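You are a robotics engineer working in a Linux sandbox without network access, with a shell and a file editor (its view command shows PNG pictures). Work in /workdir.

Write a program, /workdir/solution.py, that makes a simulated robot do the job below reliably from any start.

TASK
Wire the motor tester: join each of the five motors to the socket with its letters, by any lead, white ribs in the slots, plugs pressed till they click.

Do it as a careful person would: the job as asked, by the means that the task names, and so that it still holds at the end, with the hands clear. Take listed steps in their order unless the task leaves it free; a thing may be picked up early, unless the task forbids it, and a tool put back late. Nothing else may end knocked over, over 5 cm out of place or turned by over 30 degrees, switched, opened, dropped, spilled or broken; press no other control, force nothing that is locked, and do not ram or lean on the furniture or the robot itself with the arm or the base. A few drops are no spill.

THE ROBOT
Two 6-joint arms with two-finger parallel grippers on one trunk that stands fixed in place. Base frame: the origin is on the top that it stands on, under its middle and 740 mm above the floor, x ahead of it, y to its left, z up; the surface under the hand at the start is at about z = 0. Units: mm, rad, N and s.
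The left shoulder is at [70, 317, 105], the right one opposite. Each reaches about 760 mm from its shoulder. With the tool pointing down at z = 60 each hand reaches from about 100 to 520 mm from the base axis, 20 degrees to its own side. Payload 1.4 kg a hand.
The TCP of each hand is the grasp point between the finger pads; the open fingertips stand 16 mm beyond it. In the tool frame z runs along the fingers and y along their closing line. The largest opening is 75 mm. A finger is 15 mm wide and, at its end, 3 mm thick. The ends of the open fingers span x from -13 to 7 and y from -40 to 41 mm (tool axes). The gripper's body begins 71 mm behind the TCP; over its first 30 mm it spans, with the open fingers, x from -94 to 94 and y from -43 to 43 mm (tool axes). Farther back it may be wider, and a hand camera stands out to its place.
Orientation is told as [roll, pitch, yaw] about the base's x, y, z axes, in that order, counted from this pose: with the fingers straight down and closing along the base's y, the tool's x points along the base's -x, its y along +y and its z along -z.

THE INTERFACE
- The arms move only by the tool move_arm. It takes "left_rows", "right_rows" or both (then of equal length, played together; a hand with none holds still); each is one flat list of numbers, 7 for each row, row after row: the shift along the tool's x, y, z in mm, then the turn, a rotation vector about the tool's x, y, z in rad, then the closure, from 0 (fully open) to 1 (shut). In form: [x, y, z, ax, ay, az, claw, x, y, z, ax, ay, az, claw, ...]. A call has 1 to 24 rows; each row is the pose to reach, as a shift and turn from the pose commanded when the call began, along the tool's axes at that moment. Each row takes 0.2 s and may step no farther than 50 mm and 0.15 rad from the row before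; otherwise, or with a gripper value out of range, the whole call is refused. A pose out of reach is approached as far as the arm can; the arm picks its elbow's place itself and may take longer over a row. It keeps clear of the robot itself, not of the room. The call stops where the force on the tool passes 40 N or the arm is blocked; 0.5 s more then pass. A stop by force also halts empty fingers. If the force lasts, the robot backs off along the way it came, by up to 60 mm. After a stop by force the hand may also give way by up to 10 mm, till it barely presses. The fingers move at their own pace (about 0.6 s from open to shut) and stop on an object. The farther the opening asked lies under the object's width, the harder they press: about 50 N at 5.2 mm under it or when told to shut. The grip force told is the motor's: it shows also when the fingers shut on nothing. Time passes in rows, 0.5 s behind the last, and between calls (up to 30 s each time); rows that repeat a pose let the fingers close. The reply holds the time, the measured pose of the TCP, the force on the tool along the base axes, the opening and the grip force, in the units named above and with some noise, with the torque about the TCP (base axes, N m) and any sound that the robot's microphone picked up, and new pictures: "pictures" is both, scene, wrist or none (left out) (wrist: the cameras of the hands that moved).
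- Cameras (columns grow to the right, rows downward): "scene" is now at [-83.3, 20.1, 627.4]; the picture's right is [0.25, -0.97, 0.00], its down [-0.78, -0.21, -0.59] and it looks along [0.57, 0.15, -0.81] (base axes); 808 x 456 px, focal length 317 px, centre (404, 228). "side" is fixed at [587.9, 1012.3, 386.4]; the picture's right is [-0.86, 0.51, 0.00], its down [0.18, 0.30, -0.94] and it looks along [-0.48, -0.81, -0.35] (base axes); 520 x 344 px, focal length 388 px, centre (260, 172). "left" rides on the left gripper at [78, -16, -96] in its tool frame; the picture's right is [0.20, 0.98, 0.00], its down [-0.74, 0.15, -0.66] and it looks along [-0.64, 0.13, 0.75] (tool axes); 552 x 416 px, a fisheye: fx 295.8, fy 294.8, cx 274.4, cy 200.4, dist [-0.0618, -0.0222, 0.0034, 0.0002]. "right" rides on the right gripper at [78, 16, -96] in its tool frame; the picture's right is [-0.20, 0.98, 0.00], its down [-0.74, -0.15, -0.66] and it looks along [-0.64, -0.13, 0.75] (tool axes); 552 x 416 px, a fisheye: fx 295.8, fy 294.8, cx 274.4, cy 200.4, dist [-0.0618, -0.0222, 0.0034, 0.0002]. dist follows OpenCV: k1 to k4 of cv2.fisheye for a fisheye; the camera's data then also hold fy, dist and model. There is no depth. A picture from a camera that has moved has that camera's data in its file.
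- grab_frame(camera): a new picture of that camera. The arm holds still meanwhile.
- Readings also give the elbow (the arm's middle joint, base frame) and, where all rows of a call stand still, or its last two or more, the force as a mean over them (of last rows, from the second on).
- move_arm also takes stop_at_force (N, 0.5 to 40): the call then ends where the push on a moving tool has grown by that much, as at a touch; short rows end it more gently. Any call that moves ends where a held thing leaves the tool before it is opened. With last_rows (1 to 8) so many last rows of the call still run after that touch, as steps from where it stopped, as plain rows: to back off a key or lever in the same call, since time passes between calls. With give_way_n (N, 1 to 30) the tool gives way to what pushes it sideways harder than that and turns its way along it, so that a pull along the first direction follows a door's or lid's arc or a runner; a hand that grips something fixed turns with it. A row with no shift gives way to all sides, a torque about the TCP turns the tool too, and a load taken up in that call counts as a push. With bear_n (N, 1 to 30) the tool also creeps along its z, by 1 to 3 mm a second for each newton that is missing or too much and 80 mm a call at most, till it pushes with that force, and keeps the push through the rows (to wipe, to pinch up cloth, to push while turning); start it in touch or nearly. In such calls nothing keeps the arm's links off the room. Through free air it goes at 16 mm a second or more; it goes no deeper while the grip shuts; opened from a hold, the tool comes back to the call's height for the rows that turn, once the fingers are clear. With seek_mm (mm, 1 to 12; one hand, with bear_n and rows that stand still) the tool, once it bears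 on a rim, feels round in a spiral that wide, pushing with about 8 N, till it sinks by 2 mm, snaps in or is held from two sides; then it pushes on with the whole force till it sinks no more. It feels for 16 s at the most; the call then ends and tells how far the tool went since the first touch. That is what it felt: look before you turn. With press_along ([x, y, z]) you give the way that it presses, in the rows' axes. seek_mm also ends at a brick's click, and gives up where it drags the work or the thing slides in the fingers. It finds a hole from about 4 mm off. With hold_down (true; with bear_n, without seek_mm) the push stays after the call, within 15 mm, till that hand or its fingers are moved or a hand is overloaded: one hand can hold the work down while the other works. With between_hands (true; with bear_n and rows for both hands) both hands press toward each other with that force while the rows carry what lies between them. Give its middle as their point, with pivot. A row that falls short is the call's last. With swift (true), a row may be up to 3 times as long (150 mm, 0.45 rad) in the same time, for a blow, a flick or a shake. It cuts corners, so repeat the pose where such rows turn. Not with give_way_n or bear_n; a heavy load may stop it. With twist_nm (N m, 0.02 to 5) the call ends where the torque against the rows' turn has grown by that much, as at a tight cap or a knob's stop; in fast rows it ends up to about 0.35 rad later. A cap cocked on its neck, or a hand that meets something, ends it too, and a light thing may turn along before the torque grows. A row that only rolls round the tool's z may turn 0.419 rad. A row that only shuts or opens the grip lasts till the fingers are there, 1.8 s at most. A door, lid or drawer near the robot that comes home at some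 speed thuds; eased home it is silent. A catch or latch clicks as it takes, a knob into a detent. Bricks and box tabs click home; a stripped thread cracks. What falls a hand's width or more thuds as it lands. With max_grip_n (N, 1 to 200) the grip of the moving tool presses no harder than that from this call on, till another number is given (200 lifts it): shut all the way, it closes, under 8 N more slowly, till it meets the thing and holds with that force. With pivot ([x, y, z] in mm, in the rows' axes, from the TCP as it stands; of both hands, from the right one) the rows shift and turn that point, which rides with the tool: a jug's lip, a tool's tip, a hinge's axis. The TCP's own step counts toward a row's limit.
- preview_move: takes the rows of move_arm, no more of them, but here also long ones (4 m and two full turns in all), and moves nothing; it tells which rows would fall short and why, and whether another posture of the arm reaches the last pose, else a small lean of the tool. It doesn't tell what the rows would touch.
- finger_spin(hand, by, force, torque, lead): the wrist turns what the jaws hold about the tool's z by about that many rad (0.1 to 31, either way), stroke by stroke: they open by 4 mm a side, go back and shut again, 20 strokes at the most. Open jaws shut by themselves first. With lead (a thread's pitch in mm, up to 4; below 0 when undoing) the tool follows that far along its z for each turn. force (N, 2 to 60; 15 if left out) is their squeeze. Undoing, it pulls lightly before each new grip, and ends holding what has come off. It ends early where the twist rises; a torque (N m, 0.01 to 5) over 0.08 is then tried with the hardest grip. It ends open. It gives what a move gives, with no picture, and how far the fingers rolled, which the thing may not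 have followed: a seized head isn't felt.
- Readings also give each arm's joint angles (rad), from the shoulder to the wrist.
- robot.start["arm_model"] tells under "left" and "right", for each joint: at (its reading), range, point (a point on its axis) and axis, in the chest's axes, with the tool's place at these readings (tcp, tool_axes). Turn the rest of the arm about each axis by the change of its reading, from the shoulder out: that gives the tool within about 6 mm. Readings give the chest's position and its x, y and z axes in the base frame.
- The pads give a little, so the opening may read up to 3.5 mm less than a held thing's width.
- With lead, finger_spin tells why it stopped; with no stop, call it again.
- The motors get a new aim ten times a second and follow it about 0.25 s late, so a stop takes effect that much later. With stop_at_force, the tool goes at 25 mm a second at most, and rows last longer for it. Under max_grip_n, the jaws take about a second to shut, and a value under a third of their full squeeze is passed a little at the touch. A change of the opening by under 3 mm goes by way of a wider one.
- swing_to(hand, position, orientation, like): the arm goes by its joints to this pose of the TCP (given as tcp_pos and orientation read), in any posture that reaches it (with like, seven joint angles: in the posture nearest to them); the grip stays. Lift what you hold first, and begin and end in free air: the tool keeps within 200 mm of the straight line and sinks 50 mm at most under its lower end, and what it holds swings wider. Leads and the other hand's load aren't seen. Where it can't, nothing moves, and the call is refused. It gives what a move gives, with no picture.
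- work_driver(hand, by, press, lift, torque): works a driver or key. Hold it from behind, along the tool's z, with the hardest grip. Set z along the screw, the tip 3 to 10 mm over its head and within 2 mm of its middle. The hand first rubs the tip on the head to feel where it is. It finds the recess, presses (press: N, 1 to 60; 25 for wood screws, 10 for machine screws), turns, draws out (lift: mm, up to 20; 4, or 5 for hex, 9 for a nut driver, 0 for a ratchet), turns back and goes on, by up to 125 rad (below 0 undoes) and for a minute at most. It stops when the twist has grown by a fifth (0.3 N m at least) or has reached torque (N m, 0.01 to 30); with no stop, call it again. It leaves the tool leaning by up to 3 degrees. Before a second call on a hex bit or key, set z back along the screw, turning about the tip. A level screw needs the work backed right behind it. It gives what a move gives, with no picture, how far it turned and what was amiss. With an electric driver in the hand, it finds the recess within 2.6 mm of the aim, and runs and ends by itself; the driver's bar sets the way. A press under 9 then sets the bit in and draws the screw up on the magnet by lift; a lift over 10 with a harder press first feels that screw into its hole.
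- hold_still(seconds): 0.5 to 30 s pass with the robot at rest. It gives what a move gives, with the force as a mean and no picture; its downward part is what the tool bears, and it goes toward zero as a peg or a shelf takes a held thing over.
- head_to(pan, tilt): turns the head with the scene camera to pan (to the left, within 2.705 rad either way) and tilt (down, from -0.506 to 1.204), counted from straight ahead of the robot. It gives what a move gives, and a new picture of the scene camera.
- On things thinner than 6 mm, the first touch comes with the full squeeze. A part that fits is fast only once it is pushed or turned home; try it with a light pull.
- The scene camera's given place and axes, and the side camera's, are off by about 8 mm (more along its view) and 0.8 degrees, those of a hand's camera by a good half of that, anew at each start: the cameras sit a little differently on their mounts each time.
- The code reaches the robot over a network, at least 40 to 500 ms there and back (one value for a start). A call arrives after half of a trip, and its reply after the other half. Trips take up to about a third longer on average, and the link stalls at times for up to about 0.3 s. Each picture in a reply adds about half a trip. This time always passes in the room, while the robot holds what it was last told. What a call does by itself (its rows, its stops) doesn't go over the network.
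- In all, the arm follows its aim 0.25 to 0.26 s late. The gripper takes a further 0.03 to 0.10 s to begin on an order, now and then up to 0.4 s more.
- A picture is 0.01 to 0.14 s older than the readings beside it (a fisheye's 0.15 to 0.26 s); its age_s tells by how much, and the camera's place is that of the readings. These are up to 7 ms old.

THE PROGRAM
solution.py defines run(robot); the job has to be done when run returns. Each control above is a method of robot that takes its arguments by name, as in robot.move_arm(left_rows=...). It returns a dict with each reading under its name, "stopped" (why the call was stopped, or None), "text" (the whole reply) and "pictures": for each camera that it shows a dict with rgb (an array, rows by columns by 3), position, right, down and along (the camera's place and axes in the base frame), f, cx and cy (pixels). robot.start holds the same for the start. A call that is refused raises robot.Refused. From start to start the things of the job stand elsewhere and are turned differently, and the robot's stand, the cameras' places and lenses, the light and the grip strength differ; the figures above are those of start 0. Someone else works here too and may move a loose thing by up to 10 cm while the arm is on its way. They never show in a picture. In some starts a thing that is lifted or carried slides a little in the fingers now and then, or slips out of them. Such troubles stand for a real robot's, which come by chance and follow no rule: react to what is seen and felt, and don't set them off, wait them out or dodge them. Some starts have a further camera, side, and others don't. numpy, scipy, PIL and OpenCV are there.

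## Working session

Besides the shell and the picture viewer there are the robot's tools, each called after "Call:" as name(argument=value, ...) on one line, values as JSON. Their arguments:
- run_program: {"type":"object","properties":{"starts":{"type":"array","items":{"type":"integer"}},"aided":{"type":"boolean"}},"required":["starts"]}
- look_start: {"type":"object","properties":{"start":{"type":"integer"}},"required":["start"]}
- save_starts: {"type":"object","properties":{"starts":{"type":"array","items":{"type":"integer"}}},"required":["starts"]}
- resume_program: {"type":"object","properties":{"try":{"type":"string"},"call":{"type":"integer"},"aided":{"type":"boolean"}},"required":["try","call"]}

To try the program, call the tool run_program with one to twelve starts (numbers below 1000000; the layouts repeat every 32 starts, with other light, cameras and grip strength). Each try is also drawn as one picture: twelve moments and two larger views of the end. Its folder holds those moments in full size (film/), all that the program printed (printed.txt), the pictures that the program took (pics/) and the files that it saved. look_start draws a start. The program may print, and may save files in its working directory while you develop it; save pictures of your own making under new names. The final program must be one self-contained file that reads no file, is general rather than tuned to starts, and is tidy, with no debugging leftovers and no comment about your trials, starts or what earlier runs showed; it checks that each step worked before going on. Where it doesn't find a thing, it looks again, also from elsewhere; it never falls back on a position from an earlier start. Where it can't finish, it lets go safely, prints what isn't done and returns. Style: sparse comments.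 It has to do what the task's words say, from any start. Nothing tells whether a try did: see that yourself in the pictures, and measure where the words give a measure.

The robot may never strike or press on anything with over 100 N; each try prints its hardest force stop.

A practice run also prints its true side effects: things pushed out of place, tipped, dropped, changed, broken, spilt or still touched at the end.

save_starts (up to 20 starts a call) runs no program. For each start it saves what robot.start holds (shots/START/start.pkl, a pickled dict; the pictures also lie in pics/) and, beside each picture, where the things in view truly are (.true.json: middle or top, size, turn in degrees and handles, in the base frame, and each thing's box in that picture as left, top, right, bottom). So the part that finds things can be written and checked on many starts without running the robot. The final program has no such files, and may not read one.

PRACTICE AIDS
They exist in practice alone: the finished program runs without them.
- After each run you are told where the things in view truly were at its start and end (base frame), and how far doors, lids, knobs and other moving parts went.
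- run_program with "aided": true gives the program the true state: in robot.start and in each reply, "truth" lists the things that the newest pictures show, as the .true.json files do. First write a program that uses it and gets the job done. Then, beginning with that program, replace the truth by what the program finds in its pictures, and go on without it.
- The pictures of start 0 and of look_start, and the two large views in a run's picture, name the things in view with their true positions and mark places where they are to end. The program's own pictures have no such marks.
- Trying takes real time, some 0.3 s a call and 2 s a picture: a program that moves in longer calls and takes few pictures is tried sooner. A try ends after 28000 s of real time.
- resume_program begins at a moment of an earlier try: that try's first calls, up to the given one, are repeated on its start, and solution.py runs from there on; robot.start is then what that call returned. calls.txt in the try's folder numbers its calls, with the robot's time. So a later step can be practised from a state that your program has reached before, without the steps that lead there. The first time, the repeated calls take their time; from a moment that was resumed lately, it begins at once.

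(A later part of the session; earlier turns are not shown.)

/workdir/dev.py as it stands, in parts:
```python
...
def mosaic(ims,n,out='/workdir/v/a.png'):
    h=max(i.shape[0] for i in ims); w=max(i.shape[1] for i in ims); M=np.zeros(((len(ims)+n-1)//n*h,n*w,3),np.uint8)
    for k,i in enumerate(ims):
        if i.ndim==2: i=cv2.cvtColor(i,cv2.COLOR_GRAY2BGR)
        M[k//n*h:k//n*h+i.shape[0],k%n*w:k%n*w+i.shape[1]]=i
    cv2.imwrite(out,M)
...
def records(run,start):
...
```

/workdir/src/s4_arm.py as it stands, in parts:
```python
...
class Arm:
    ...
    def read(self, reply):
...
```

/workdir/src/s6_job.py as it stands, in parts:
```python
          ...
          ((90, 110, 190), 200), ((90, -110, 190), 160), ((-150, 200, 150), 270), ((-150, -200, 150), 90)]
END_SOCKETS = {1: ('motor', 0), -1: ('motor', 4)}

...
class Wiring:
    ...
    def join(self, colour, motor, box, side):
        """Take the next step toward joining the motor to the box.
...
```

```bash
cd /workdir; cat > lg2.py <<'E'
import sys,re
# very condensed log: lg2.py RUN START [from-time] [to-time]
L=open(f'/workdir/runs/{sys.argv[1]}_start{sys.argv[2]}/log.txt').read().split('\n'); t0=float(sys.argv[3]) if len(sys.argv)>3 else 0; t1=float(sys.argv[4]) if len(sys.argv)>4 else 1e9
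def sq(s):
    s=re.sub(r'np\.float\d+','',s); s=re.sub(r' +',' ',s); s=s.replace('[ ','[').replace('. ',' ').replace('.]',']').replace(' ]',']'); s=re.sub(r'([ \[(-])0\.',r'\1.',s); return s.strip()
def vec(s): return [float(x) for x in re.search(r'\[([^\]]*)\]',s).group(1).replace(',',' ').split()]
def nearest(l,p):
    T=re.findall(r'<\[([^\]]*)\] (y\S+ t\d+)>',l)
    if not T: return ''
    c,r=min(T,key=lambda t:sum((float(a)-b)**2 for a,b in zip(t[0].split(),p))); return '<'+' '.join(f'{float(a):.0f}' for a in c.split())+' '+r+'>'
strip=lambda l: re.sub(r' ?<[^>]*>','',l)
t=0; out=''; last=[0,0,0]; prev=''
for l in L:
    w=l.split()
    if not w or w[0] in('go','fix','cal','fingers') or l[0]=='{': continue
    k=w[0]; s=''
    if k=='==':
        t=float(re.search(r' t (\S+)',l).group(1)); s='\n'+sq(l).replace("('motor', ",'m').replace("('box', ",'b').replace("'",'').replace(')','').replace('(','').replace(',','')
    elif k=='snap': s=f'#{w[1]}' if prev in('plug',) or low else ''
    elif k in('plug','near'):
        last=vec(l); m=float(re.findall(r'\] (-?\d\.\d+)',strip(l))[0]); low=m<.7
        if k=='plug': V=re.findall(r'\[[^\]]*\]',l); s=f' | P[{last[0]:.0f} {last[1]:.0f} {last[2]:.0f}]n'+sq(V[1])+'r'+sq(V[2])+f'{m:.2f}'[1:]+nearest(l,last)
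        else: s=f' n{m:.2f}'.replace('0.','.')
    elif k=='down':
        e=vec(l); s=f' down[{e[0]:.0f} {e[1]:.0f} {e[2]:.0f}]s'+re.search(r'\] (-?\d+) axis',l).group(1)+nearest(l,last)
    elif k=='held':
        e=vec(l); r=strip(l).split(']')[1].split(); low=float(r[2])<.7; T=re.search(r'T\[([^\]]*)\]',l); T=[float(x) for x in T.group(1).split()] if T else None
        s=f' H{e[0]:.0f},{e[2]:.0f}s{r[0]}'+(f'r{r[1]}' if r[1]!='0' else '')+(f' m{r[2]}' if low else '')+(f' F{float(r[5]):.0f}' if prev in('down','stalled','wall') else '')+(f'(T{T[0]:.0f},{T[2]:.0f})' if T and prev!='miss' else '')
        if prev=='miss' or (prev=='held' and not low and not pv): s=''
    elif k=='pivot': e=vec(l); s=f' | piv[{e[0]:.0f} {e[1]:.0f}]g'+w[w.index('goal')+1]; last=e
    elif k=='push': s=' +'
    elif k=='wall': e=vec(l); s=f' wall[{e[0]:.0f} {e[1]:.0f} {e[2]:.0f}]'+nearest(l,last).split('y')[-1]
    elif k=='miss': e=vec(l); s=f' m({e[0]:.1f},{e[1]:.1f})'
    elif k=='pressed': e=vec(l); s=f' {"OK" if w[1]=="True" else "NO"}[{e[0]:.0f} {e[1]:.0f} {e[2]:.0f}]'
    elif k=='rise': r=strip(l); e=vec(r); m=float(r.split(']')[1]); low=m<.5; s=f' rise{e[2]:.0f}/{m:.2f}'
    elif k=='HEARD': s=' '+w[1].upper() if w[1]!='snap' else ''
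    elif k=='grasp': s=f' | G{w[1]} s{w[2]}r{w[3]}'+('' if w[4]=='True' else ' unusable')
    else: s=' '+sq(strip(l))[:150]
    pv=k=='pivot' or (k in('snap','fix') and 'pv' in dir() and pv and prev!='held')
    if k not in('snap','HEARD'): prev=k
    if t0<=t<=t1: out+=s
print(out)
E
python3 lg2.py 025 0 300;  python3 lg2.py 025 1
```

```text
== orange m2 b4 -1 [] t 371.3 call 136 | P[-19 -217 9]n[-.1 -1 -0]r[.9 -.1 -.3].55<-22 -227 8 y140 t90>#53 | P[-20 -217 10]n[.2 -1 .1]r[.5 0 -.9].57<-22 -227 8 y140 t90>#54 | P[-16 -202 9]n[1 .3 -.1]r[-.2 .8 .6].83<-16 -202 10 y107 t90>#55 | G2.58 s75r0 n.82 n.84 short 6.475324248444248 stopped in row 4 (left hand): the force on the tool passed its limit at 40 N (the readings are from after the stop); the comma !! stopped in row 4 (left hand): the force on the tool passed its limit at 40 N (the readings are from after the stop); the commanded pose is now the 
== orange m2 b4 -1 [] t 409.6 call 147 POP | P[-19 -217 10]n[-.1 -1 -0]r[.9 -.1 -.4].54<-22 -227 8 y140 t90>#58 | P[-19 -216 9]n[.2 -1 .1]r[.2 -0 -1].57<-22 -227 8 y140 t90>#59 | P[-16 -202 9]n[1 .3 -.1]r[-.2 .8 .6].84<-16 -202 10 y107 t90>#60 | G2.57 s75r0 n.82 n.84 down[1 -2 2]s65<-16 -203 10 y108 t90> H13,17s56 F6(T13,18) | piv[-47 -162]g6 H10,19s46(T13,18) + wall[-0 -0 0]180 t10> H1,23s8 F4(T-3,28) m(0.4,0.8) OK[-3 -1 -7] rise2/0.70
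== orange m2 b4 -1 [m4] t 485.5 call 172 rise1/0.67 rise-1/0.70 rise0/0.00#71 rise0/0.00#72 rise1/0.66
== green m3 b1 1 [b1] t 494.7 call 175 !! no loose green plug is in sight
== green m3 b1 1 [b1] t 538.5 call 187 !! no loose green plug is in sight
== green m3 b1 1 [b1] t 583.7 call 199 rise-0/0.81 POP H-3,19s-3(T-1,17) m(0.8,0.6) NO[-1 4 -5] H-1,16s-4(T-2,17) m(-1.6,-0.6) m(-1.2,-0.1) NO[1 4 -3] H1,14s-4(T-3,17) m(-2.7,0.2) m(0.3,0.1) NO[1 4 -3] !! the plug does not click lay [99 225.2 31.9] [-.2 .9 -.4]
== green m3 b1 1 [] t 650.8 call 224 END seated 1 t 656.2

== green m3 b1 1 [] t 79.4 call 19 | P[107 252 6]n[-.1 -1 .1]r[0 .1 1].90<107 252 6 y-2 t90>#0 | P[63 253 5]n[-0 -1 -0]r[0 -0 1].90<63 253 6 y-2 t90>#1 | G0.98 s80r0 n.89 n.95 down[1 -0 0]s75<107 252 6 y-2 t90> H11,16s61 F6(T14,16) | piv[63 190]g2 H11,17s63(T14,15) + + wall[-2 -4 1]0 t1> H-5,24s2 F5(T-4,25) m(-1.5,-1.7) m(1.3,-0.1) m(-0.7,0.5) OK[2 0 -10] rise0/0.73
== green m3 b1 1 [m0] t 144.7 call 41 | P[63 194 15]n[-.8 .1 -.6]r[-.4 .7 .7].93<64 193 14 y-120 t57>#12 | G0.66 s65r0 n.96 n.99 down[-0 -0 -1]s65<64 193 14 y-120 t57> H12,10s56 F6(T14,9) | piv[-47 163]g-2 H12,10s60(T14,7) + + + wall[-4 -7 0]0 t2> H-8,15s-6 F4(T-12,23) m(0.5,0.0) OK[-2 -1 -5] rise-1/0.77
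== green m3 b1 1 [m0 b1] t 208.8 call 64 rise1/0.79 POP H-1,19s1(T-1,18) m(-0.3,0.4) OK[2 1 -14] rise3/0.56
== orange m2 b4 -1 [] t 241.2 call 77 | P[61 -282 6]n[.4 .9 -.1]r[.1 .1 1].87<61 -282 6 y158 t90>#26 | P[20 -266 6]n[.4 .9 -.1]r[0 .1 1].90<20 -265 6 y158 t90>#27 | G0.44 s70r0 n.76 n.89 down[-1 0 1]s70<61 -282 6 y158 t90> H10,16s69 F5(T10,16) | piv[63 -190]g2 H10,16s71(T10,16) + + wall[-3 4 2]180 t3> H-7,24s0 F5(T-8,26) m(0.3,1.5) m(-2.1,1.2) m(1.5,0.9) NO[-3 0 -5] H-4,22s1(T-7,26) m(-0.5,-0.7) OK[-2 0 -8] rise2/0.66
== orange m2 b4 -1 [m4] t 319.6 call 104 | P[-4 -201 12]n[-1 .1 .1]r[0 -.7 .7].89<-3 -201 11 y-81 t83>#40 | G3.4 s110r0 n.92 !! the plug has moved to where it cannot be taken this way
== orange m2 b4 -1 [m4] t 333.9 call 108 | P[-3 -201 10]n[-1 0 0]r[0 -.7 .7].89<-3 -201 11 y-81 t83>#42 !! the plug is out of reach
== orange m2 b4 -1 [m4] t 344.1 call 111 rise2/0.77 POP H-1,19s-2(T0,19) m(-0.7,-0.4) OK[1 1 -13] rise2/0.66
== orange m2 b4 -1 [m4] t 373.9 call 122 | P[8 -202 11]n[-1 -.1 .2]r[.1 -1 .1].83<9 -201 10 y-70 t85>#48 | P[9 -201 10]n[-1 -.1 -0]r[.1 -1 .2].83<9 -201 10 y-70 t85>#49 | G4.03 s110r3 n.89 !! the plug has moved to where it cannot be taken this way
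== orange m2 b4 -1 [m4] t 395.7 call 127 | P[8 -201 13]n[-1 -0 .3]r[.1 -.9 .3].86<10 -201 9 y-82 t90>#51 | P[10 -202 9]n[-1 -.1 -0]r[.1 -.9 .3].87<10 -201 9 y-82 t90>#52 !! the plug is out of reach
== orange m2 b4 -1 [m4] t 414.6 call 132 rise1/0.76 POP H-3,18s2(T-2,15) m(0.5,0.6) OK[2 0 -14] rise2/0.67
== orange m2 b4 -1 [m4] t 447.4 call 145 | P[8 -202 12]n[-1 -.1 .2]r[.2 -1 .2].87<10 -202 9 y-81 t90>#58 | P[10 -202 9]n[-1 -.2 0]r[.2 -1 .2].87<10 -202 9 y-81 t90>#59 | G7.25 s-110r1 unusable n.84 !! the plug has moved to where it cannot be taken this way
== orange m2 b4 -1 [m4] t 474.6 call 151 | P[8 -202 12]n[-1 -.1 .2]r[.2 -1 .2].87<10 -202 9 y-81 t90>#61 | P[9 -202 9]n[-1 -.2 0]r[.2 -1 .2].87<10 -202 9 y-81 t90>#62 | G7.26 s-110r1 unusable n.85 !! the plug has moved to where it cannot be taken this way
== orange m2 b4 -1 [m4] t 507.0 call 158 rise0/0.75 POP H-1,19s2(T-1,19) m(-1.3,0.0) OK[1 0 -12] rise3/0.68
== orange m2 b4 -1 [m4] t 542.6 call 171 | P[8 -202 12]n[-1 -.1 .2]r[.2 -1 .2].85<9 -202 9 y-81 t90>#69 | P[10 -202 9]n[-1 -.2 .1]r[.2 -.9 .2].86<9 -202 9 y-81 t90>#70 | G7.18 s-110r1 unusable n.82 !! the plug has moved to where it cannot be taken this way
== orange m2 b4 -1 [m4] t 570.3 call 177 | P[9 -201 11]n[-1 -.1 .2]r[.2 -1 .2].85<9 -202 9 y-81 t90>#72 | P[10 -202 9]n[-1 -.2 0]r[.2 -1 .2].85<9 -202 9 y-81 t90>#73 | G4.26 s110r3 n.92 !! the plug has moved to where it cannot be taken this way
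== orange m2 b4 -1 [m4] t 597.0 call 183 rise2/0.78 POP H-1,23s1(T0,21) m(-2.1,-0.1) m(-2.3,0.9) m(1.2,0.9) OK[1 -0 -13] rise3/0.69
== orange m2 b4 -1 [m4] t 633.5 call 198 END seated 3 t 638.0
```

```bash
cd /workdir; for s in 3 5 9; do echo "--- $s"; python3 lg2.py 025 $s | cut -c1-520; done
```

```text
--- 3

== green m3 b1 1 [] t 18.4 call 6 | P[92 239 7]n[.5 -.8 -.1]r[0 -.1 1].87<92 239 6 y28 t90>#0 | P[131 260 7]n[.5 -.8 -.1]r[.1 -.1 1].88<131 259 6 y28 t90>#1 | G0.22 s65r0 n.80 n.81 down[-0 0 3]s65<131 259 6 y28 t90> H8,18s62 F3(T6,18) | piv[64 187]g2 H8,18s60 m0.62(T9,17)#5 short 2.532013814464783 stopped in row 19 (left hand): the held thing left the tool; the commanded pose is now the measured one [62.3 156 73.1] !! stopped in row 19 (left hand): the held thing left the tool; the commanded pose is now the measure
== green m3 b1 1 [] t 54.3 call 20 | P[60 188 18]n[.7 -.7 -.3]r[-.7 -.7 -0].78<61 187 15 y-40 t81>#6 | P[80 204 18]n[-.3 -.2 .9]r[.6 .7 .3].78<86 202 8 y85 t90>#7 | P[60 187 16]n[.6 -.7 -.2]r[-.7 -.7 .1].82<61 187 15 y-40 t81>#8 | P[61 188 16]n[.6 -.7 -.2]r[-.8 -.6 -.2].78<61 187 15 y-40 t81>#9 | G0.46 s65r1 n.57#10 n.58#11 down[0 1 -0]s65<61 187 15 y-41 t81> H13,13s56r1 m0.51 F6(T13,13)#12 | piv[64 194]g2 H13,14s54r1(T14,12) + + + wall[1 -2 0]-90 t9> H0,18s5r1 F6(T-1,20) m(1.6,-1.8) m(-0.8,-1.4) m(-0.7,0.8) OK[-1 
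== green m3 b1 1 [m0] t 119.7 call 45 | P[92 188 9]n[1 -.2 .1]r[-.2 -1 0].76<97 187 8 y-8 t90>#20 | P[102 187 6]n[1 -.2 .1]r[-.2 -1 0].80<103 187 8 y-13 t87>#21 | P[105 188 9]n[.9 -.3 -.2]r[-.2 -1 .1].75<105 188 9 y15 t82>#22 | G2.28 s55r1 n.87 !! the plug has moved to where it cannot be taken this way
== green m3 b1 1 [m0] t 151.3 call 53 | P[127 192 8]n[1 .2 -.1]r[.2 -1 -0].90<127 191 8 y71 t90>#24 | P[127 191 7]n[1 .2 0]r[.2 -1 -.1].89<127 191 8 y71 t90>#25 | P[127 191 8]n[1 .2 0]r[.2 -1 -0].85<127 191 8 y71 t90>#26 !! the plug is out of reach
== green m3 b1 1 [m0] t 178.2 call 60 rise-2/0.73 POP H0,20s-4(T1,19) m(0.0,-0.2) OK[1 0 -12] rise-0/0.69
== green m3 b1 1 [m0] t 203.3 call 72 | P[128 192 8]n[1 .3 -.1]r[.3 -1 -0].89<129 192 8 y84 t90>#32 | P[128 192 8]n[1 .3 -0]r[.3 -.9 -0].89<129 192 8 y84 t90>#33 | P[128 192 8]n[.9 .3 -0]r[.3 -.9 -.1].83<129 192 8 y84 t90>#34 !! the plug is out of reach
== green m3 b1 1 [m0] t 225.3 call 78 | P[129 192 8]n[1 .3 -.1]r[.3 -1 -0].89<129 192 8 y84 t90>#35 | P[129 192 8]n[1 .3 -0]r[.3 -1 -.1].89<129 192 8 y84 t90>#36 | P[129 192 8]n[.9 .3 -0]r[.3 -.9 -.2].82<129 192 8 y84 t90>#37 !! the plug is out of reach
== green m3 b1 1 [m0] t 249.2 call 85 rise-0/0.75 POP H-2,20s-1(T-1,19) m(2.1,0.5) m(-2.9,-3.3) m(-0.7,1.2) OK[2 1 -12] rise-0/0.67
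== green m3 b1 1 [m0] t 278.6 call 99 | P[128 192 8]n[.9 .3 -.1]r[.3 -1 -0].89<129 192 8 y36 t90>#45 | P[128 192 8]n[.9 .3 -.1]r[.3 -.9 -0].89<129 192 8 y36 t90>#46 | P[128 192 8]n[.9 .4 -0]r[.4 -.9 -.2].82<129 192 8 y36 t90>#47 !! the plug is out of reach
== green m3 b1 1 [m0] t 300.5 call 105 | P[129 192 8]n[.9 .3 -.1]r[.3 -1 -.1].88<129 192 8 y36 t90>#48 | P[129 192 8]n[.9 .3 -.1]r[.3 -.9 -.1].89<129 192 8 y36 t90>#49 | P[129 192 8]n[.9 .4 -0]r[.4 -.9 -0].84<129 192 8 y36 t90>#50 !! the plug is out of reach
== green m3 b1 1 [m0] t 324.7 call 112 rise2/0.78 POP H-2,20s0(T-1,19) m(-0.3,-0.6) OK[1 0 -12] rise-0/0.72
== green m3 b1 1 [m0] t 349.9 call 124 | P[128 193 8]n[.9 .3 -.1]r[.3 -1 -0].89<128 192 8 y28 t90>#56 | P[128 192 8]n[.9 .3 -.1]r[.3 -.9 -.1].89<128 192 8 y28 t90>#57 | P[128 192 7]n[.9 .3 -0]r[.3 -.9 .1].85<128 192 8 y28 t90>#58 | G5.13 s-85r3 n.83 n.42#60 !! the plug is not where it was
== green m3 b1 1 [m0] t 377.7 call 132 | P[128 192 8]n[.9 .3 -.1]r[.3 -1 -0].89<128 192 8 y28 t90>#61 | P[128 193 8]n[.9 .3 -.1]r[.3 -1 -.1].89<128 192 8 y28 t90>#62 | P[128 192 8]n[.9 .4 -0]r[-.2 .4 -.9].83<128 192 8 y28 t90>#63 !! the plug is out of reach
== orange m2 b4 -1 [] t 400.2 call 138 | P[109 -256 6]n[-.5 .9 0]r[0 -0 1].88<109 -256 6 y-152 t90>#64 | P[70 -277 6]n[-.5 .9 -0]r[0 0 1].88<70 -277 6 y-152 t90>#65 | G1.03 s90r0 n.77 !! the plug has moved to where it cannot be taken this way
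== orange m2 b4 -1 [] t 416.4 call 143 | P[109 -256 6]n[-.5 .9 -0]r[0 0 1].87<109 -256 6 y-152 t90>#67 | P[71 -277 6]n[-.5 .9 -0]r[-0 0 1].88<70 -277 6 y-152 t90>#68 | G1.04 s90r0 n.74 n.83 down[-1 -0 2]s90<109 -256 6 y-152 t90> H15,5s121 F7(T16,12) | piv[65 -198]g2 H12,2s139 m0.58(T16,11)#72 + + + + wall[-1 11 1]-179 t3> H-12,26s-19 m0.53 F6(T-11,20)#73 | piv[-134 -120]g2 H-11,27s-14 m0.57(T-10,19)#74 + + wall[-1 -0 0]-90 t11> H-10,26s-4 F5(T-9,20) m(0.0,1.6) m(3.2,0.0) m(0.3,-0.5) NO[-2 2 -11] H-14,26s10(T-9,20) 
== orange m2 b4 -1 [] t 526.6 call 188 | P[-15 -254 9]n[-.7 -.8 -.1]r[-.4 .3 .8].89<-16 -255 11 y-47 t72>#87 | P[-51 -204 12]n[-.3 -.9 .3]r[.9 -.3 0].75<-50 -202 9 y-11 t90>#88 | P[-51 -202 10]n[-.1 -1 -.2]r[-1 .1 .1].90<-50 -202 9 y-11 t90>#89 | P[-27 -258 18]n[-.5 .1 .9]r[.6 -.7 .4].76<-16 -255 11 y-47 t72>#90 | G1.22 s-65r3 n.81 n.78 down[-0 1 6]s-65<-50 -202 9 y-11 t90> !! something is in the way of the hand
== orange m2 b4 -1 [] t 550.9 call 197 | P[-15 -254 9]n[-.6 -.8 -.1]r[-.4 .3 .9].89<-16 -255 11 y-47 t72>#93 | P[-52 -204 12]n[-.3 -.9 .2]r[.9 -.3 .1].75<-50 -202 9 y-11 t90>#94 | P[-51 -202 10]n[-.1 -1 -.2]r[-1 .1 .1].92<-50 -202 9 y-11 t90>#95 | P[-27 -260 18]n[-.5 .1 .8]r[.6 -.6 .5].73<-16 -255 11 y-47 t72>#96 | G1.22 s-65r3 n.80 n.78 down[1 0 6]s-65<-50 -202 9 y-11 t90> !! something is in the way of the hand
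== orange m2 b4 -1 [] t 578.7 call 207 | P[-16 -255 12]n[-.5 -.8 -.4]r[-.6 0 .8].88<-16 -255 11 y-47 t72>#99 | P[-52 -203 11]n[-.2 -1 .1]r[-.9 .3 .3].77<-50 -202 9 y-11 t90>#100 | P[-51 -203 10]n[-.1 -1 -.2]r[-1 0 .1].89<-50 -202 9 y-11 t90>#101 | P[-27 -260 18]n[-.7 -0 .7]r[.6 -.6 .5].77<-16 -255 11 y-47 t72>#102 | G1.22 s-65r3 n.81 n.78 down[0 -1 1]s-65<-50 -202 9 y-11 t90> H-12,15s-64r3 m0.49 F2(T-13,15)#105 | piv[-138 -121]g2 H-12,14s-65r3(T-12,14) wall[-0 0 0]0 t3> H3,21s-4r3 F2(T4,22) m(-0.7,1.9) m(-0.4,0.1) 
== orange m2 b4 -1 [] t 678.0 call 244 END seated 1 t 684.0
--- 5

== green m3 b1 1 [] t 34.9 call 10 | P[76 263 6]n[-.1 -1 -0]r[0 -0 1].94<76 262 6 y-10 t90>#0 | P[119 255 7]n[-.2 -1 0]r[0 0 1].89<119 255 6 y-10 t90>#1 | G1.01 s90r0 n.92 n.94 down[0 -0 1]s85<119 255 6 y-10 t90> H14,14s83 F7(T14,14) | piv[63 195]g2 H15,12s95(T15,13) + + + wall[-1 -5 -2]0 t0> H-6,26s1 F6(T-5,25) m(-0.5,-0.2) OK[3 1 -12] rise-0/0.77
== green m3 b1 1 [m0] t 96.5 call 33 | P[40 247 10]n[-.9 .5 -.1]r[.3 .7 .7].85<39 247 12 y-139 t73>#10 | G3.42 s-85r3 n.80 n.81 down[-1 -2 -2]s-70<39 247 12 y-139 t73> H-16,11s-71r3 F2(T-17,12) | piv[-140 123]g2 H-17,11s-72r3(T-18,12) wall[1 2 -0]0 t11> H4,20s-11r3 F2(T4,22) short 30.742749104878122 None [-30.6 48.7 183.6] !! out of reach lay [-135.8 139.8 37.6] [.9 -0 -.4] short 30.079295690376615 None [-79.3 108.7 194.5] swing refused THUD short 153.55331895821752 None [-79.8 109 194.8] swing refused
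== green m3 b1 1 [m0] t 151.6 call 52 | P[-155 124 14]n[-.1 -.9 .4]r[1 -.2 -.2].82<-155 125 12 y-94 t103>#16 | P[-155 125 11]n[-.2 -.9 .3]r[1 -.2 0].79<-155 125 12 y-94 t103>#17 | P[-155 126 11]n[-.2 -.9 .2]r[1 -.2 0].81<-155 125 12 y-94 t103>#18 | G1.19 s85r3 n.89 n.88 down[0 -0 2]s75<-155 125 11 y-105 t102> H13,10s96r3 F6(T13,13) | piv[-89 169]g2 H13,4s124r3(T13,11) wall[-2 -10 1]-93 t106> H5,19s66r3 F6(T12,7) | piv[-86 158]g2 H8,16s81r3(T12,5) wall[-1 -5 2]-91 t136> H-5,25s-22r3 m0.59 F6(T10,1)#25 short 99.90058
== green m3 b1 1 [m0] t 244.5 call 80 rise1/0.64 POP H-2,20s0(T-0,19) m(-1.6,-0.1) m(-0.7,-0.7) OK[2 1 -13] rise0/0.67
== green m3 b1 1 [m0] t 278.1 call 94 | P[-39 267 12]n[.4 .9 .2]r[-.4 .3 -.9].91<-41 269 15 y-165 t105>#32 | P[-34 265 8]n[.6 .8 .1]r[.8 -.6 -0].89<-36 267 12 y-121 t98>#33 | P[-32 263 3]n[.7 .7 -.2]r[-.2 -.1 -1].80<-31 262 13 y-67 t97>#34 | G1.89 s-80r0 n.70 n.74 n.76 down[-0 -0 12]s-85<-34 263 13 y-83 t98> !! something is in the way of the hand
== green m3 b1 1 [m0] t 311.3 call 106 | P[-18 254 10]n[.4 .9 .1]r[.9 -.4 -0].93<-22 255 16 y155 t90>#38 | P[-22 254 12]n[.4 .9 -.1]r[.9 -.4 .2].84<-24 255 16 y159 t90>#39 | P[-24 256 15]n[.4 .9 -.1]r[.9 -.4 .3].82<-24 255 16 y159 t90>#40 | G1.32 s-65r3 n.84 n.82 down[-1 3 6]s-65<-21 254 16 y172 t91> !! something is in the way of the hand
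== green m3 b1 1 [m0] t 343.1 call 117 rise0/0.66 POP H-1,19s-6 m0.63(T-1,19)#44 H-2,19s-2 m0.68(T-1,18)#45 H-1,19s-5 m0.64(T-1,19)#46 m(0.4,-2.6)#47 m(2.0,2.0)#48 m(-0.3,-0.4) OK[2 0 -12] rise0/0.63
== green m3 b1 1 [m0] t 374.3 call 130 | P[-45 255 11]n[-.2 .9 -.3]r[.4 .3 .8].89<-43 254 10 y-159 t89>#50 | G5.61 s-80r2 unusable n.71 n.58#52 n.57#53 n.52#54 down[10 1 12]s-65<-34 257 9 y45 t81> !! something is in the way of the hand
== green m3 b1 1 [m0] t 400.4 call 140 | P[-39 257 12]n[.7 .6 -.3]r[.6 -.8 -.1].91<-37 256 9 y52 t80>#55 | P[-36 255 8]n[.6 .8 -.2]r[.8 -.6 -0].92<-37 256 9 y52 t80>#56 | P[-36 256 9]n[.6 .8 -.2]r[.8 -.7 -.1].89<-36 255 10 y8 t78>#57 | G1.25 s-65r3 n.87 n.91 down[1 1 9]s-65<-31 247 8 y80 t86> !! something is in the way of the hand
== green m3 b1 1 [m0] t 434.2 call 152 rise-0/0.65 POP H-2,19s-4 m0.69(T-1,18)#61 H-2,19s0 m0.63(T-1,18)#62 H-2,19s0 m0.66(T-1,18)#63 m(4.8,-0.8)#64 m(0.3,-0.5) OK[3 -0 -12] rise1/0.76
== green m3 b1 1 [m0] t 463.8 call 164 | P[-32 204 10]n[-.2 1 .2]r[1 .2 0].89<-31 204 8 y-173 t90>#66 | P[-31 204 8]n[-.2 1 .1]r[1 .2 -0].88<-31 204 8 y-173 t90>#67 | P[-30 204 8]n[-.1 1 0]r[1 .1 -.1].82<-31 204 8 y-173 t90>#68 | G2.32 s-85r3 n.83 n.75 down[0 1 2]s-70<-31 205 8 y112 t90> H-14,15s-70r3 m0.0 F7(T-15,16)#71 !! no plug shows between the fingers
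== green m3 b1 1 [m0] t 501.3 call 177 | P[-40 218 10]n[-0 1 -.2]r[-.5 -.2 -.8].87<-40 217 8 y98 t89>#72 | P[-40 217 8]n[-.1 1 0]r[1 .1 -.1].86<-40 217 8 y98 t89>#73 | P[-40 218 8]n[-.1 1 -0]r[1 .1 -.1].85<-40 217 8 y98 t89>#74 | G1.86 s-80r3 n.69#75 n.67#76 down[1 -3 7]s-75<-40 217 8 y157 t90> !! something is in the way of the hand
== green m3 b1 1 [m0] t 537.5 call 189 rise1/0.78 POP H-1,19s3 m0.63(T-0,18)#78 H-2,19s1 m0.64(T1,18)#79 H-1,19s1 m0.62(T1,18)#80 m(0.5,-0.3) OK[1 -0 -12] rise0/0.73
== green m3 b1 1 [m0] t 567.5 call 202 | P[-33 199 11]n[-0 1 -.2]r[-.6 -.2 -.8].89<-31 199 8 y105 t90>#82 | P[-32 199 9]n[-.2 1 .1]r[1 .2 0].84<-31 199 8 y105 t90>#83 | P[-31 199 8]n[-.1 1 -0]r[1 .1 -0].82<-31 199 8 y105 t90>#84 | G1.67 s-60r3 n.76 n.60#86 down[1 3 2]s-50<-31 199 8 y71 t90> H-8,18s-49r3 m0.45 F6(T-8,19)#87 | piv[-126 122]g2 H-7,15s-66r3 m0.67(T-9,15)#88 wall[6 16 -2]-17 t75> H-4,12s-64r3 m0.63 F7(T-7,14)#89 | piv[-130 122]g2 H-4,11s-66r3 m0.59(T-9,9)#90 + wall[2 0 -3]174 t97> H-0,10s-53r3 m0.63 F6(
== orange m2 b4 -1 [] t 659.7 call 234 END seated 1 t 663.7
--- 9

== green m3 b1 1 [] t 33.0 call 9 | P[65 264 6]n[-.1 -1 -0]r[0 -0 1].93<65 264 6 y-5 t90>#0 | P[109 260 6]n[-.1 -1 -0]r[-0 -0 1].90<109 260 6 y-5 t90>#1 | G0.45 s75r0 n.93 n.96 down[-0 -2 3]s80<109 260 6 y-5 t90> H11,16s78 F7(T12,17) | piv[63 191]g2 H13,10s107(T14,15) + wall[0 -3 -0]0 t1> H-9,28s-1 F6(T-6,28) m(-0.9,-0.5) OK[1 1 -13] rise-0/0.77
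== green m3 b1 1 [m0] t 89.9 call 32 | P[49 201 14]n[-.9 .1 -.5]r[-.3 .7 .7].93<50 200 14 y-122 t59>#10 | G0.61 s70r0 n.97 n.99 down[0 -0 -0]s70<50 200 14 y-122 t59> H12,12s65 F6(T14,11) | piv[-47 164]g-2 H11,15s50(T16,12) + + wall[0 -3 -1]0 t8> H-6,19s0 F5(T-8,23) m(-0.8,-0.0) OK[-3 0 -7] rise1/0.80
== green m3 b1 1 [m0 b1] t 139.5 call 52 rise1/0.84 POP H-1,18s-1(T1,17) H-0,18s-4 m0.6(T0,16)#21 H-0,18s-3 m0.56(T-0,17)#22 m(2.1,-0.4)#23 m(-2.2,0.6)#24 m(-1.0,0.9) OK[2 1 -13] rise3/0.66
== orange m2 b4 -1 [] t 169.5 call 66 | P[67 -226 6]n[.1 1 -0]r[0 0 1].89<67 -225 6 y176 t90>#26 | P[110 -230 7]n[0 1 0]r[0 -0 1].85<111 -228 6 y176 t90>#27 | G1.04 s85r0 n.77 n.89 down[1 -1 1]s85<111 -228 6 y176 t90> H14,12s90 F7(T13,12) | piv[-47 -168]g2 H15,7s110 m0.69(T15,12)#31 + + + + + wall[-2 -2 2]180 t52> H-2,24s-26 m0.47 F5(T-8,16)#32 | piv[-126 -122]g2 H-3,25s-18 m0.45(T-7,15)#33 + + + + wall[1 1 1]-90 t63> H-6,16s57 F5(T-5,15) | piv[-88 -145]g2 H-8,17s49 m0.41(T-5,14)#35 + wall[-0 -0 -0]180 t6> H-27,20s
== orange m2 b4 -1 [m4] t 291.9 call 117 | P[13 -207 12]n[-1 -.2 .2]r[.3 -.9 .4].87<15 -207 10 y-74 t90>#49 | P[15 -207 9]n[-1 -.3 .1]r[.3 -.9 .4].88<15 -207 10 y-74 t90>#50 | G4.15 s-100r1 n.82 n.82 down[-0 2 2]s-100<15 -207 10 y-74 t90> H-20,9s-92r1 F3(T-20,8) | piv[-145 -122]g-10 H-21,9s-92r1(T-20,8) + + + + wall[5 1 -1]179 t60> H-8,22s-6r1 m0.62 F3(T5,12)#55 H-7,22s-8r1 m0.63(T5,12)#56 H0,22s13r1 m0.63(T6,12)#57 m(-1.0,-13.4)#58 m(-1.3,-3.0)#59 m(-1.0,-1.2) NO[-10 14 -19] H-1,23s23r1 m0.64(T4,11)#60 !! the plug
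== orange m2 b4 -1 [m4] t 373.0 call 148 | P[-108 -198 12]n[.3 .9 .2]r[.9 -.2 -.3].92<-108 -200 9 y-23 t90>#61 | P[-107 -200 8]n[.4 .9 .1]r[.9 -.3 -.2].88<-108 -200 9 y-23 t90>#62 | P[-107 -200 8]n[.4 .9 .1]r[.9 -.3 -.3].88<-108 -200 9 y-23 t90>#63 | G1.17 s75r1 n.92 n.92 down[1 1 2]s65<-109 -197 8 y-26 t90> H11,16s56r1 m0.51 F4(T10,16)#66 | piv[-87 -163]g-10 H10,17s53r1(T12,16) + wall[1 1 1]90 t19> H-3,18s-26r1 m0.38 F3(T-11,26)#68 H-7,18s-31r1 m0.4(T-12,24)#69 H-4,20s-15r1 m0.51(T-12,23)#70 m(4.0,-7.7)#71 m(0.7,-
== orange m2 b4 -1 [m4] t 464.2 call 178 rise-1/0.74 POP H1,19s-2(T1,19) m(1.6,0.7) m(3.6,-0.6) m(-0.4,-0.9) OK[2 0 -13] rise3/0.66
== orange m2 b4 -1 [m4] t 497.6 call 193 | P[-30 -188 9]n[-.9 .5 -.1]r[.5 .8 -.3].90<-30 -188 10 y66 t90>#80 | P[-30 -189 9]n[-.9 .5 -.1]r[.5 .8 -.3].90<-30 -188 10 y66 t90>#81 | P[-30 -189 10]n[-.9 .4 0]r[.4 .9 -.4].90<-30 -188 10 y66 t90>#82 | G1.95 s80r1 n.90 n.89 down[1 -0 5]s80<-31 -189 10 y66 t90> H13,15s72r1 m0.64 F7(T13,14)#85 | piv[-46 -167]g-10 H8,19s53r1(T14,13) + + wall[-1 5 3]76 t17> !! the fingers stand 8.0 mm apart
== orange m2 b4 -1 [m4] t 557.5 call 215 | P[-39 -162 16]n[.9 .4 -.2]r[.4 -.9 0].78<-39 -161 14 y-8 t90>#87 | P[-38 -161 14]n[.9 .5 -0]r[.5 -.9 0].78<-39 -161 14 y-8 t90>#88 | P[-39 -162 14]n[.9 .5 -0]r[.5 -.9 0].81<-39 -161 14 y-8 t90>#89 | G0.55 s70r1 n.72 n.80 down[2 -1 3]s65<-38 -161 19 y-141 t109> H9,15s69r1 F2(T10,11) | piv[-47 -163]g-10 H5,19s46r1(T11,11) + + + + + wall[1 -6 -0]96 t82> H-11,22s-4r1 m0.31 F5(T-10,13)#94 !! no plug shows between the fingers lay [-128.6 -275.9 28.3] [-.8 -.4 .4]
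== orange m2 b4 -1 [m4] t 625.1 call 240 rise1/0.78 POP H-1,20s1(T0,19) m(-0.5,-0.7) OK[1 0 -12] rise0/0.73
== orange m2 b4 -1 [m4] t 651.6 call 252 END seated 3 t 654.2
```

```bash
cd /workdir; for s in 14 22 26; do echo "--- $s"; python3 lg2.py 025 $s | cut -c1-330 | head -9; done; cat > full.py <<'E'
from dev import *
# full.py RUN start:snap ... -> v/a.png (whole wrist pictures)
ims=[]
for a in sys.argv[2:]:
    s,n=a.split(':'); d=records(sys.argv[1],int(s))[int(n)]; im=cv2.imread(d['pic']); im=(255*(im/255.)**.75).astype(np.uint8); cv2.putText(im,a,(4,16),0,.6,(0,0,255),2); ims.append(im)
mosaic(ims,3 if len(ims)>4 else 2)
E
python3 full.py 025 1:12 1:40 9:49 5:10 3:32 0:10
```

```text
--- 14

== green m3 b1 1 [] t 21.7 call 7 | P[59 222 7]n[.3 -1 -.2]r[.1 -.1 1].91<59 222 6 y9 t88>#0 | P[100 221 7]n[.3 -.9 -.2]r[0 -.1 1].89<101 221 6 y9 t90>#1 | G0.14 s65r0 n.85 n.87 down[1 1 1]s70<101 221 6 y9 t90> H12,17s67 F7(T12,17) | piv[64 192]g2 H12,17s67(T13,16) + + wall[-1 0 2]0 t10> H-4,25s6 F6(T-4,26) m(4.0,-1.1) m(-1.2,-0
== green m3 b1 1 [m0] t 81.2 call 30 | P[28 186 8]n[-1 0 .1]r[0 1 .2].90<28 186 9 y-112 t87>#11 !! the plug is out of reach
== green m3 b1 1 [m0] t 90.0 call 33 | P[26 187 12]n[-1 .1 .2]r[.1 1 .1].83<28 186 9 y-112 t87>#12 | P[28 187 7]n[-1 0 -0]r[0 1 .2].89<28 186 9 y-112 t87>#13 !! the plug is out of reach
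== green m3 b1 1 [m0] t 102.8 call 37 rise2/0.84 POP H-2,20s2(T-2,20) m(-1.7,-2.0) m(0.7,-2.0) m(-0.8,0.3) OK[1 0 -12] rise-1/0.70
== green m3 b1 1 [m0] t 133.4 call 50 | P[20 188 12]n[-1 .1 .2]r[.1 1 -.2].86<23 187 8 y-174 t87>#21 | P[23 187 8]n[-1 0 -.1]r[0 1 -0].81<23 187 8 y-174 t87>#22 | P[23 187 8]n[-1 .1 -.1]r[.1 1 -.1].84<23 187 8 y-174 t87>#23 | G5.18 s110r1 n.91 !! the plug has moved to where it cannot be taken this way
== green m3 b1 1 [m0] t 162.1 call 57 | P[19 188 14]n[-.9 -0 -.5]r[-0 -1 .2].85<23 187 8 y-174 t87>#25 | P[22 187 8]n[-1 0 -.1]r[0 1 0].79<23 187 8 y-174 t87>#26 | P[23 187 8]n[-1 .1 -.1]r[.1 1 -.1].84<23 187 8 y-174 t87>#27 | G5.31 s110r1 n.91 !! the plug has moved to where it cannot be taken this way
== green m3 b1 1 [m0] t 189.9 call 64 rise1/0.83 POP H-3,20s0(T-2,20) m(-1.0,-0.8) OK[2 0 -12] rise-1/0.73
== green m3 b1 1 [m0] t 215.8 call 75 | P[15 188 12]n[-1 .2 .2]r[-.1 -1 .2].87<18 188 9 y-174 t86>#34 | P[18 187 7]n[-1 .1 -0]r[.1 1 -.1].80<18 188 9 y-174 t86>#35 | P[18 188 9]n[-1 .1 -.1]r[.1 1 -.1].82<18 188 9 y-174 t86>#36 | G5.41 s110r1 n.93 !! the plug has moved to where it cannot be taken this way
--- 22

== green m3 b1 -1 [] t 22.0 call 6 | P[162 228 6]n[.1 -1 -.1]r[0 -.1 1].89<160 226 6 y2 t90>#0 | P[206 230 6]n[.1 -1 -0]r[-0 -0 1].82<204 228 6 y2 t90>#1 | G1.16 s75r0 n.81 n.87 down[-1 0 2]s80<160 226 6 y2 t90> H13,14s76 F5(T12,15) | piv[64 194]g2 H9,19s57(T16,15) + wall[0 -2 2]0 t3> H-5,23s0 F5(T-5,27) m(-0.2,-0.2) OK[-1 0 -9]
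== green m3 b1 -1 [m4] t 85.3 call 26 | P[187 -26 15]n[-.9 -.2 .5]r[-.2 1 -0].76<189 -21 10 y98 t90>#10 | P[189 -23 12]n[1 .1 .1]r[-.1 .8 .5].82<189 -20 10 y98 t90>#11 | P[190 -21 8]n[1 .1 0]r[-.1 .8 .5].85<189 -20 10 y98 t90>#12 | G4.5 s-90r1 n.83 n.76 down[-1 -4 2]s-85<191 -17 9 y103 t90> H-20,14s-77r1 F6(T-19,13) | piv[-143 -
== green m3 b1 -1 [m4] t 168.5 call 48 | P[-54 -304 11]n[-.6 -.8 .2]r[.5 -.2 .9].87<-52 -303 10 y-32 t90>#16 | G2.05 s95r0 n.93 n.95 down[-2 -3 2]s90<-51 -308 10 y-21 t91> stalled 19.8 !! the fingers closed to 19.8 mm
== green m3 b1 -1 [m4] t 200.0 call 60 rise-5/0.65 POP H3,20s-15(T1,24) m(-1.5,1.3) m(-1.1,-0.3) OK[2 0 -9] rise-2/0.62
== green m3 b1 -1 [m4] t 237.1 call 74 | P[-60 -301 12]n[-.7 -.7 .2]r[.5 -.2 .9].88<-58 -300 10 y-37 t90>#25 | G2.04 s90r0 n.92 n.96 !! the plug has moved to where it cannot be taken this way
== green m3 b1 -1 [m4] t 263.5 call 82 | P[-59 -303 14]n[-.5 -.8 .3]r[-.8 .4 -.4].84<-55 -302 10 y-27 t90>#28 | P[-55 -302 10]n[-.5 -.9 .1]r[.8 -.3 .6].85<-55 -302 10 y-27 t90>#29 | P[-56 -302 10]n[-.5 -.9 .1]r[.8 -.3 .6].86<-55 -302 10 y-27 t90>#30 | G2.67 s85r3 n.85 n.81 down[1 -2 2]s75<-55 -302 10 y-27 t90> H12,16s68r3 F6(T15
== green m3 b1 -1 [m4 b1] t 345.5 call 107 rise-4/0.56 POP H-0,18s-7 m0.56(T-0,17)#41 m(-0.9,-0.8) OK[2 0 -13] rise2/0.70
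== orange m2 b4 -1 [] t 378.8 call 118 | P[38 -265 6]n[.2 1 -0]r[0 0 1].85<38 -264 6 y170 t90>#45 | P[-11 -252 6]n[.1 1 -.1]r[0 0 1].85<-11 -251 6 y174 t90>#46 | G0.67 s75r0 n.68#47 n.81 down[-0 -1 1]s70<38 -264 6 y170 t90> H11,17s68 F6(T12,17) | piv[-48 -162]g2 H11,18s63 m0.35(T12,15)#50 !! no plug shows between the fingers lay
--- 26

== green m3 b1 1 [] t 35.0 call 10 | P[57 280 6]n[-.2 -1 -0]r[0 -0 1].92<57 280 6 y-12 t90>#0 | P[100 271 6]n[-.2 -1 0]r[0 0 1].89<100 271 6 y-12 t90>#1 | G1.0 s90r0 n.92 n.93 down[-1 -1 2]s85<100 271 6 y-12 t90> H14,15s84 F7(T14,14) | piv[64 195]g2 H14,15s83(T16,13) + + + wall[0 -5 1]0 t1> H-6,26s-3 F5(T-6,28) m(-0.4,-1.5) m(1.
== green m3 b1 1 [m0] t 100.8 call 36 | P[-1 211 12]n[-1 0 .2]r[.1 1 .2].88<0 211 9 y-139 t84>#12 | P[0 211 9]n[-1 .1 -.1]r[.1 1 .2].87<0 211 9 y-139 t84>#13 | G2.32 s70r1 n.86 n.83 down[-2 -1 -2]s80<1 211 8 y167 t86> H13,10s66r1 F7(T13,10) | piv[-46 167]g2 H9,13s54r1(T13,9) + + + + + wall[0 -0 1]-90 t56> H-9,17s-7r1 F5(T-8,9) m
== green m3 b1 1 [m0] t 180.5 call 67 nothing at [238.6 41.9 7.5] | P[148 305 10]n[-.1 1 -.3]r[-.5 -.3 -.8].90<149 304 9 y101 t80>#24 | P[148 305 8]n[-.2 1 -.2]r[1 .2 -0].88<149 304 9 y101 t80>#25 | P[150 304 8]n[-.2 1 -.2]r[1 .2 -0].87<149 304 9 y101 t80>#26 | G1.4 s65r1 n.91 n.92 down[-0 -0 -0]s70<149 304 9 y101 t80> H10,14s60
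== green m3 b1 1 [m0] t 252.3 call 89 rise-3/0.69 POP H-0,19s-5(T1,18) m(-0.0,-0.5) OK[3 1 -12] rise1/0.71
== green m3 b1 1 [m0] t 283.6 call 103 | P[-14 166 21]n[-.9 -.2 .4]r[-.4 .8 -.4].81<-13 165 15 y-150 t78>#36 | P[-12 166 15]n[-.8 -.5 -.3]r[-.6 .8 .1].83<-13 165 15 y-150 t78>#37 | G1.92 s75r1 n.86 n.87 down[1 0 -1]s65<-13 165 15 y-150 t78> H10,14s57r1 F8(T12,14) | piv[-47 163]g2 H10,14s56r1(T12,12) + + + + wall[-0 -3 2]-90 t16>
== green m3 b1 1 [m0 b1] t 343.8 call 126 rise2/0.81 POP H-4,18s1(T-3,19) m(-5.0,0.3) m(-1.2,1.2) m(4.7,-0.1) OK[1 1 -11] rise0/0.74
== orange m2 b4 -1 [] t 377.1 call 139 | P[-26 -213 6]n[0 1 0]r[0 -0 1].87<-25 -213 6 y179 t90>#53 | P[-70 -212 6]n[0 1 0]r[.1 -0 1].87<-69 -213 6 y179 t90>#54 | G1.11 s90r0 n.73 n.80 down[1 0 1]s90<-25 -213 6 y179 t90> H15,11s95 F4(T13,12) | piv[-46 -169]g2 H13,3s131 m0.67(T14,12)#58 wall[-1 -1 -1]180 t102> H12,15s90 F4(T13,8) 
== orange m2 b4 -1 [] t 448.5 call 165 | P[2 -199 6]n[.2 1 -.1]r[0 0 1].88<3 -199 6 y170 t90>#64 | P[-79 -196 6]n[-.2 1 0]r[-0 -0 1].64<-78 -197 6 y-169 t90>#65 | G0.29 s70r0 n.61#66 n.71 down[0 -1 2]s65<3 -199 6 y170 t90> H9,17s61 m0.56 F8(T9,17)#68 | piv[-47 -159]g2 H6,20s46 m0.4(T10,17)#69 + + wall[-0 4 -2]180 t1> H-8,23s-3 F
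```

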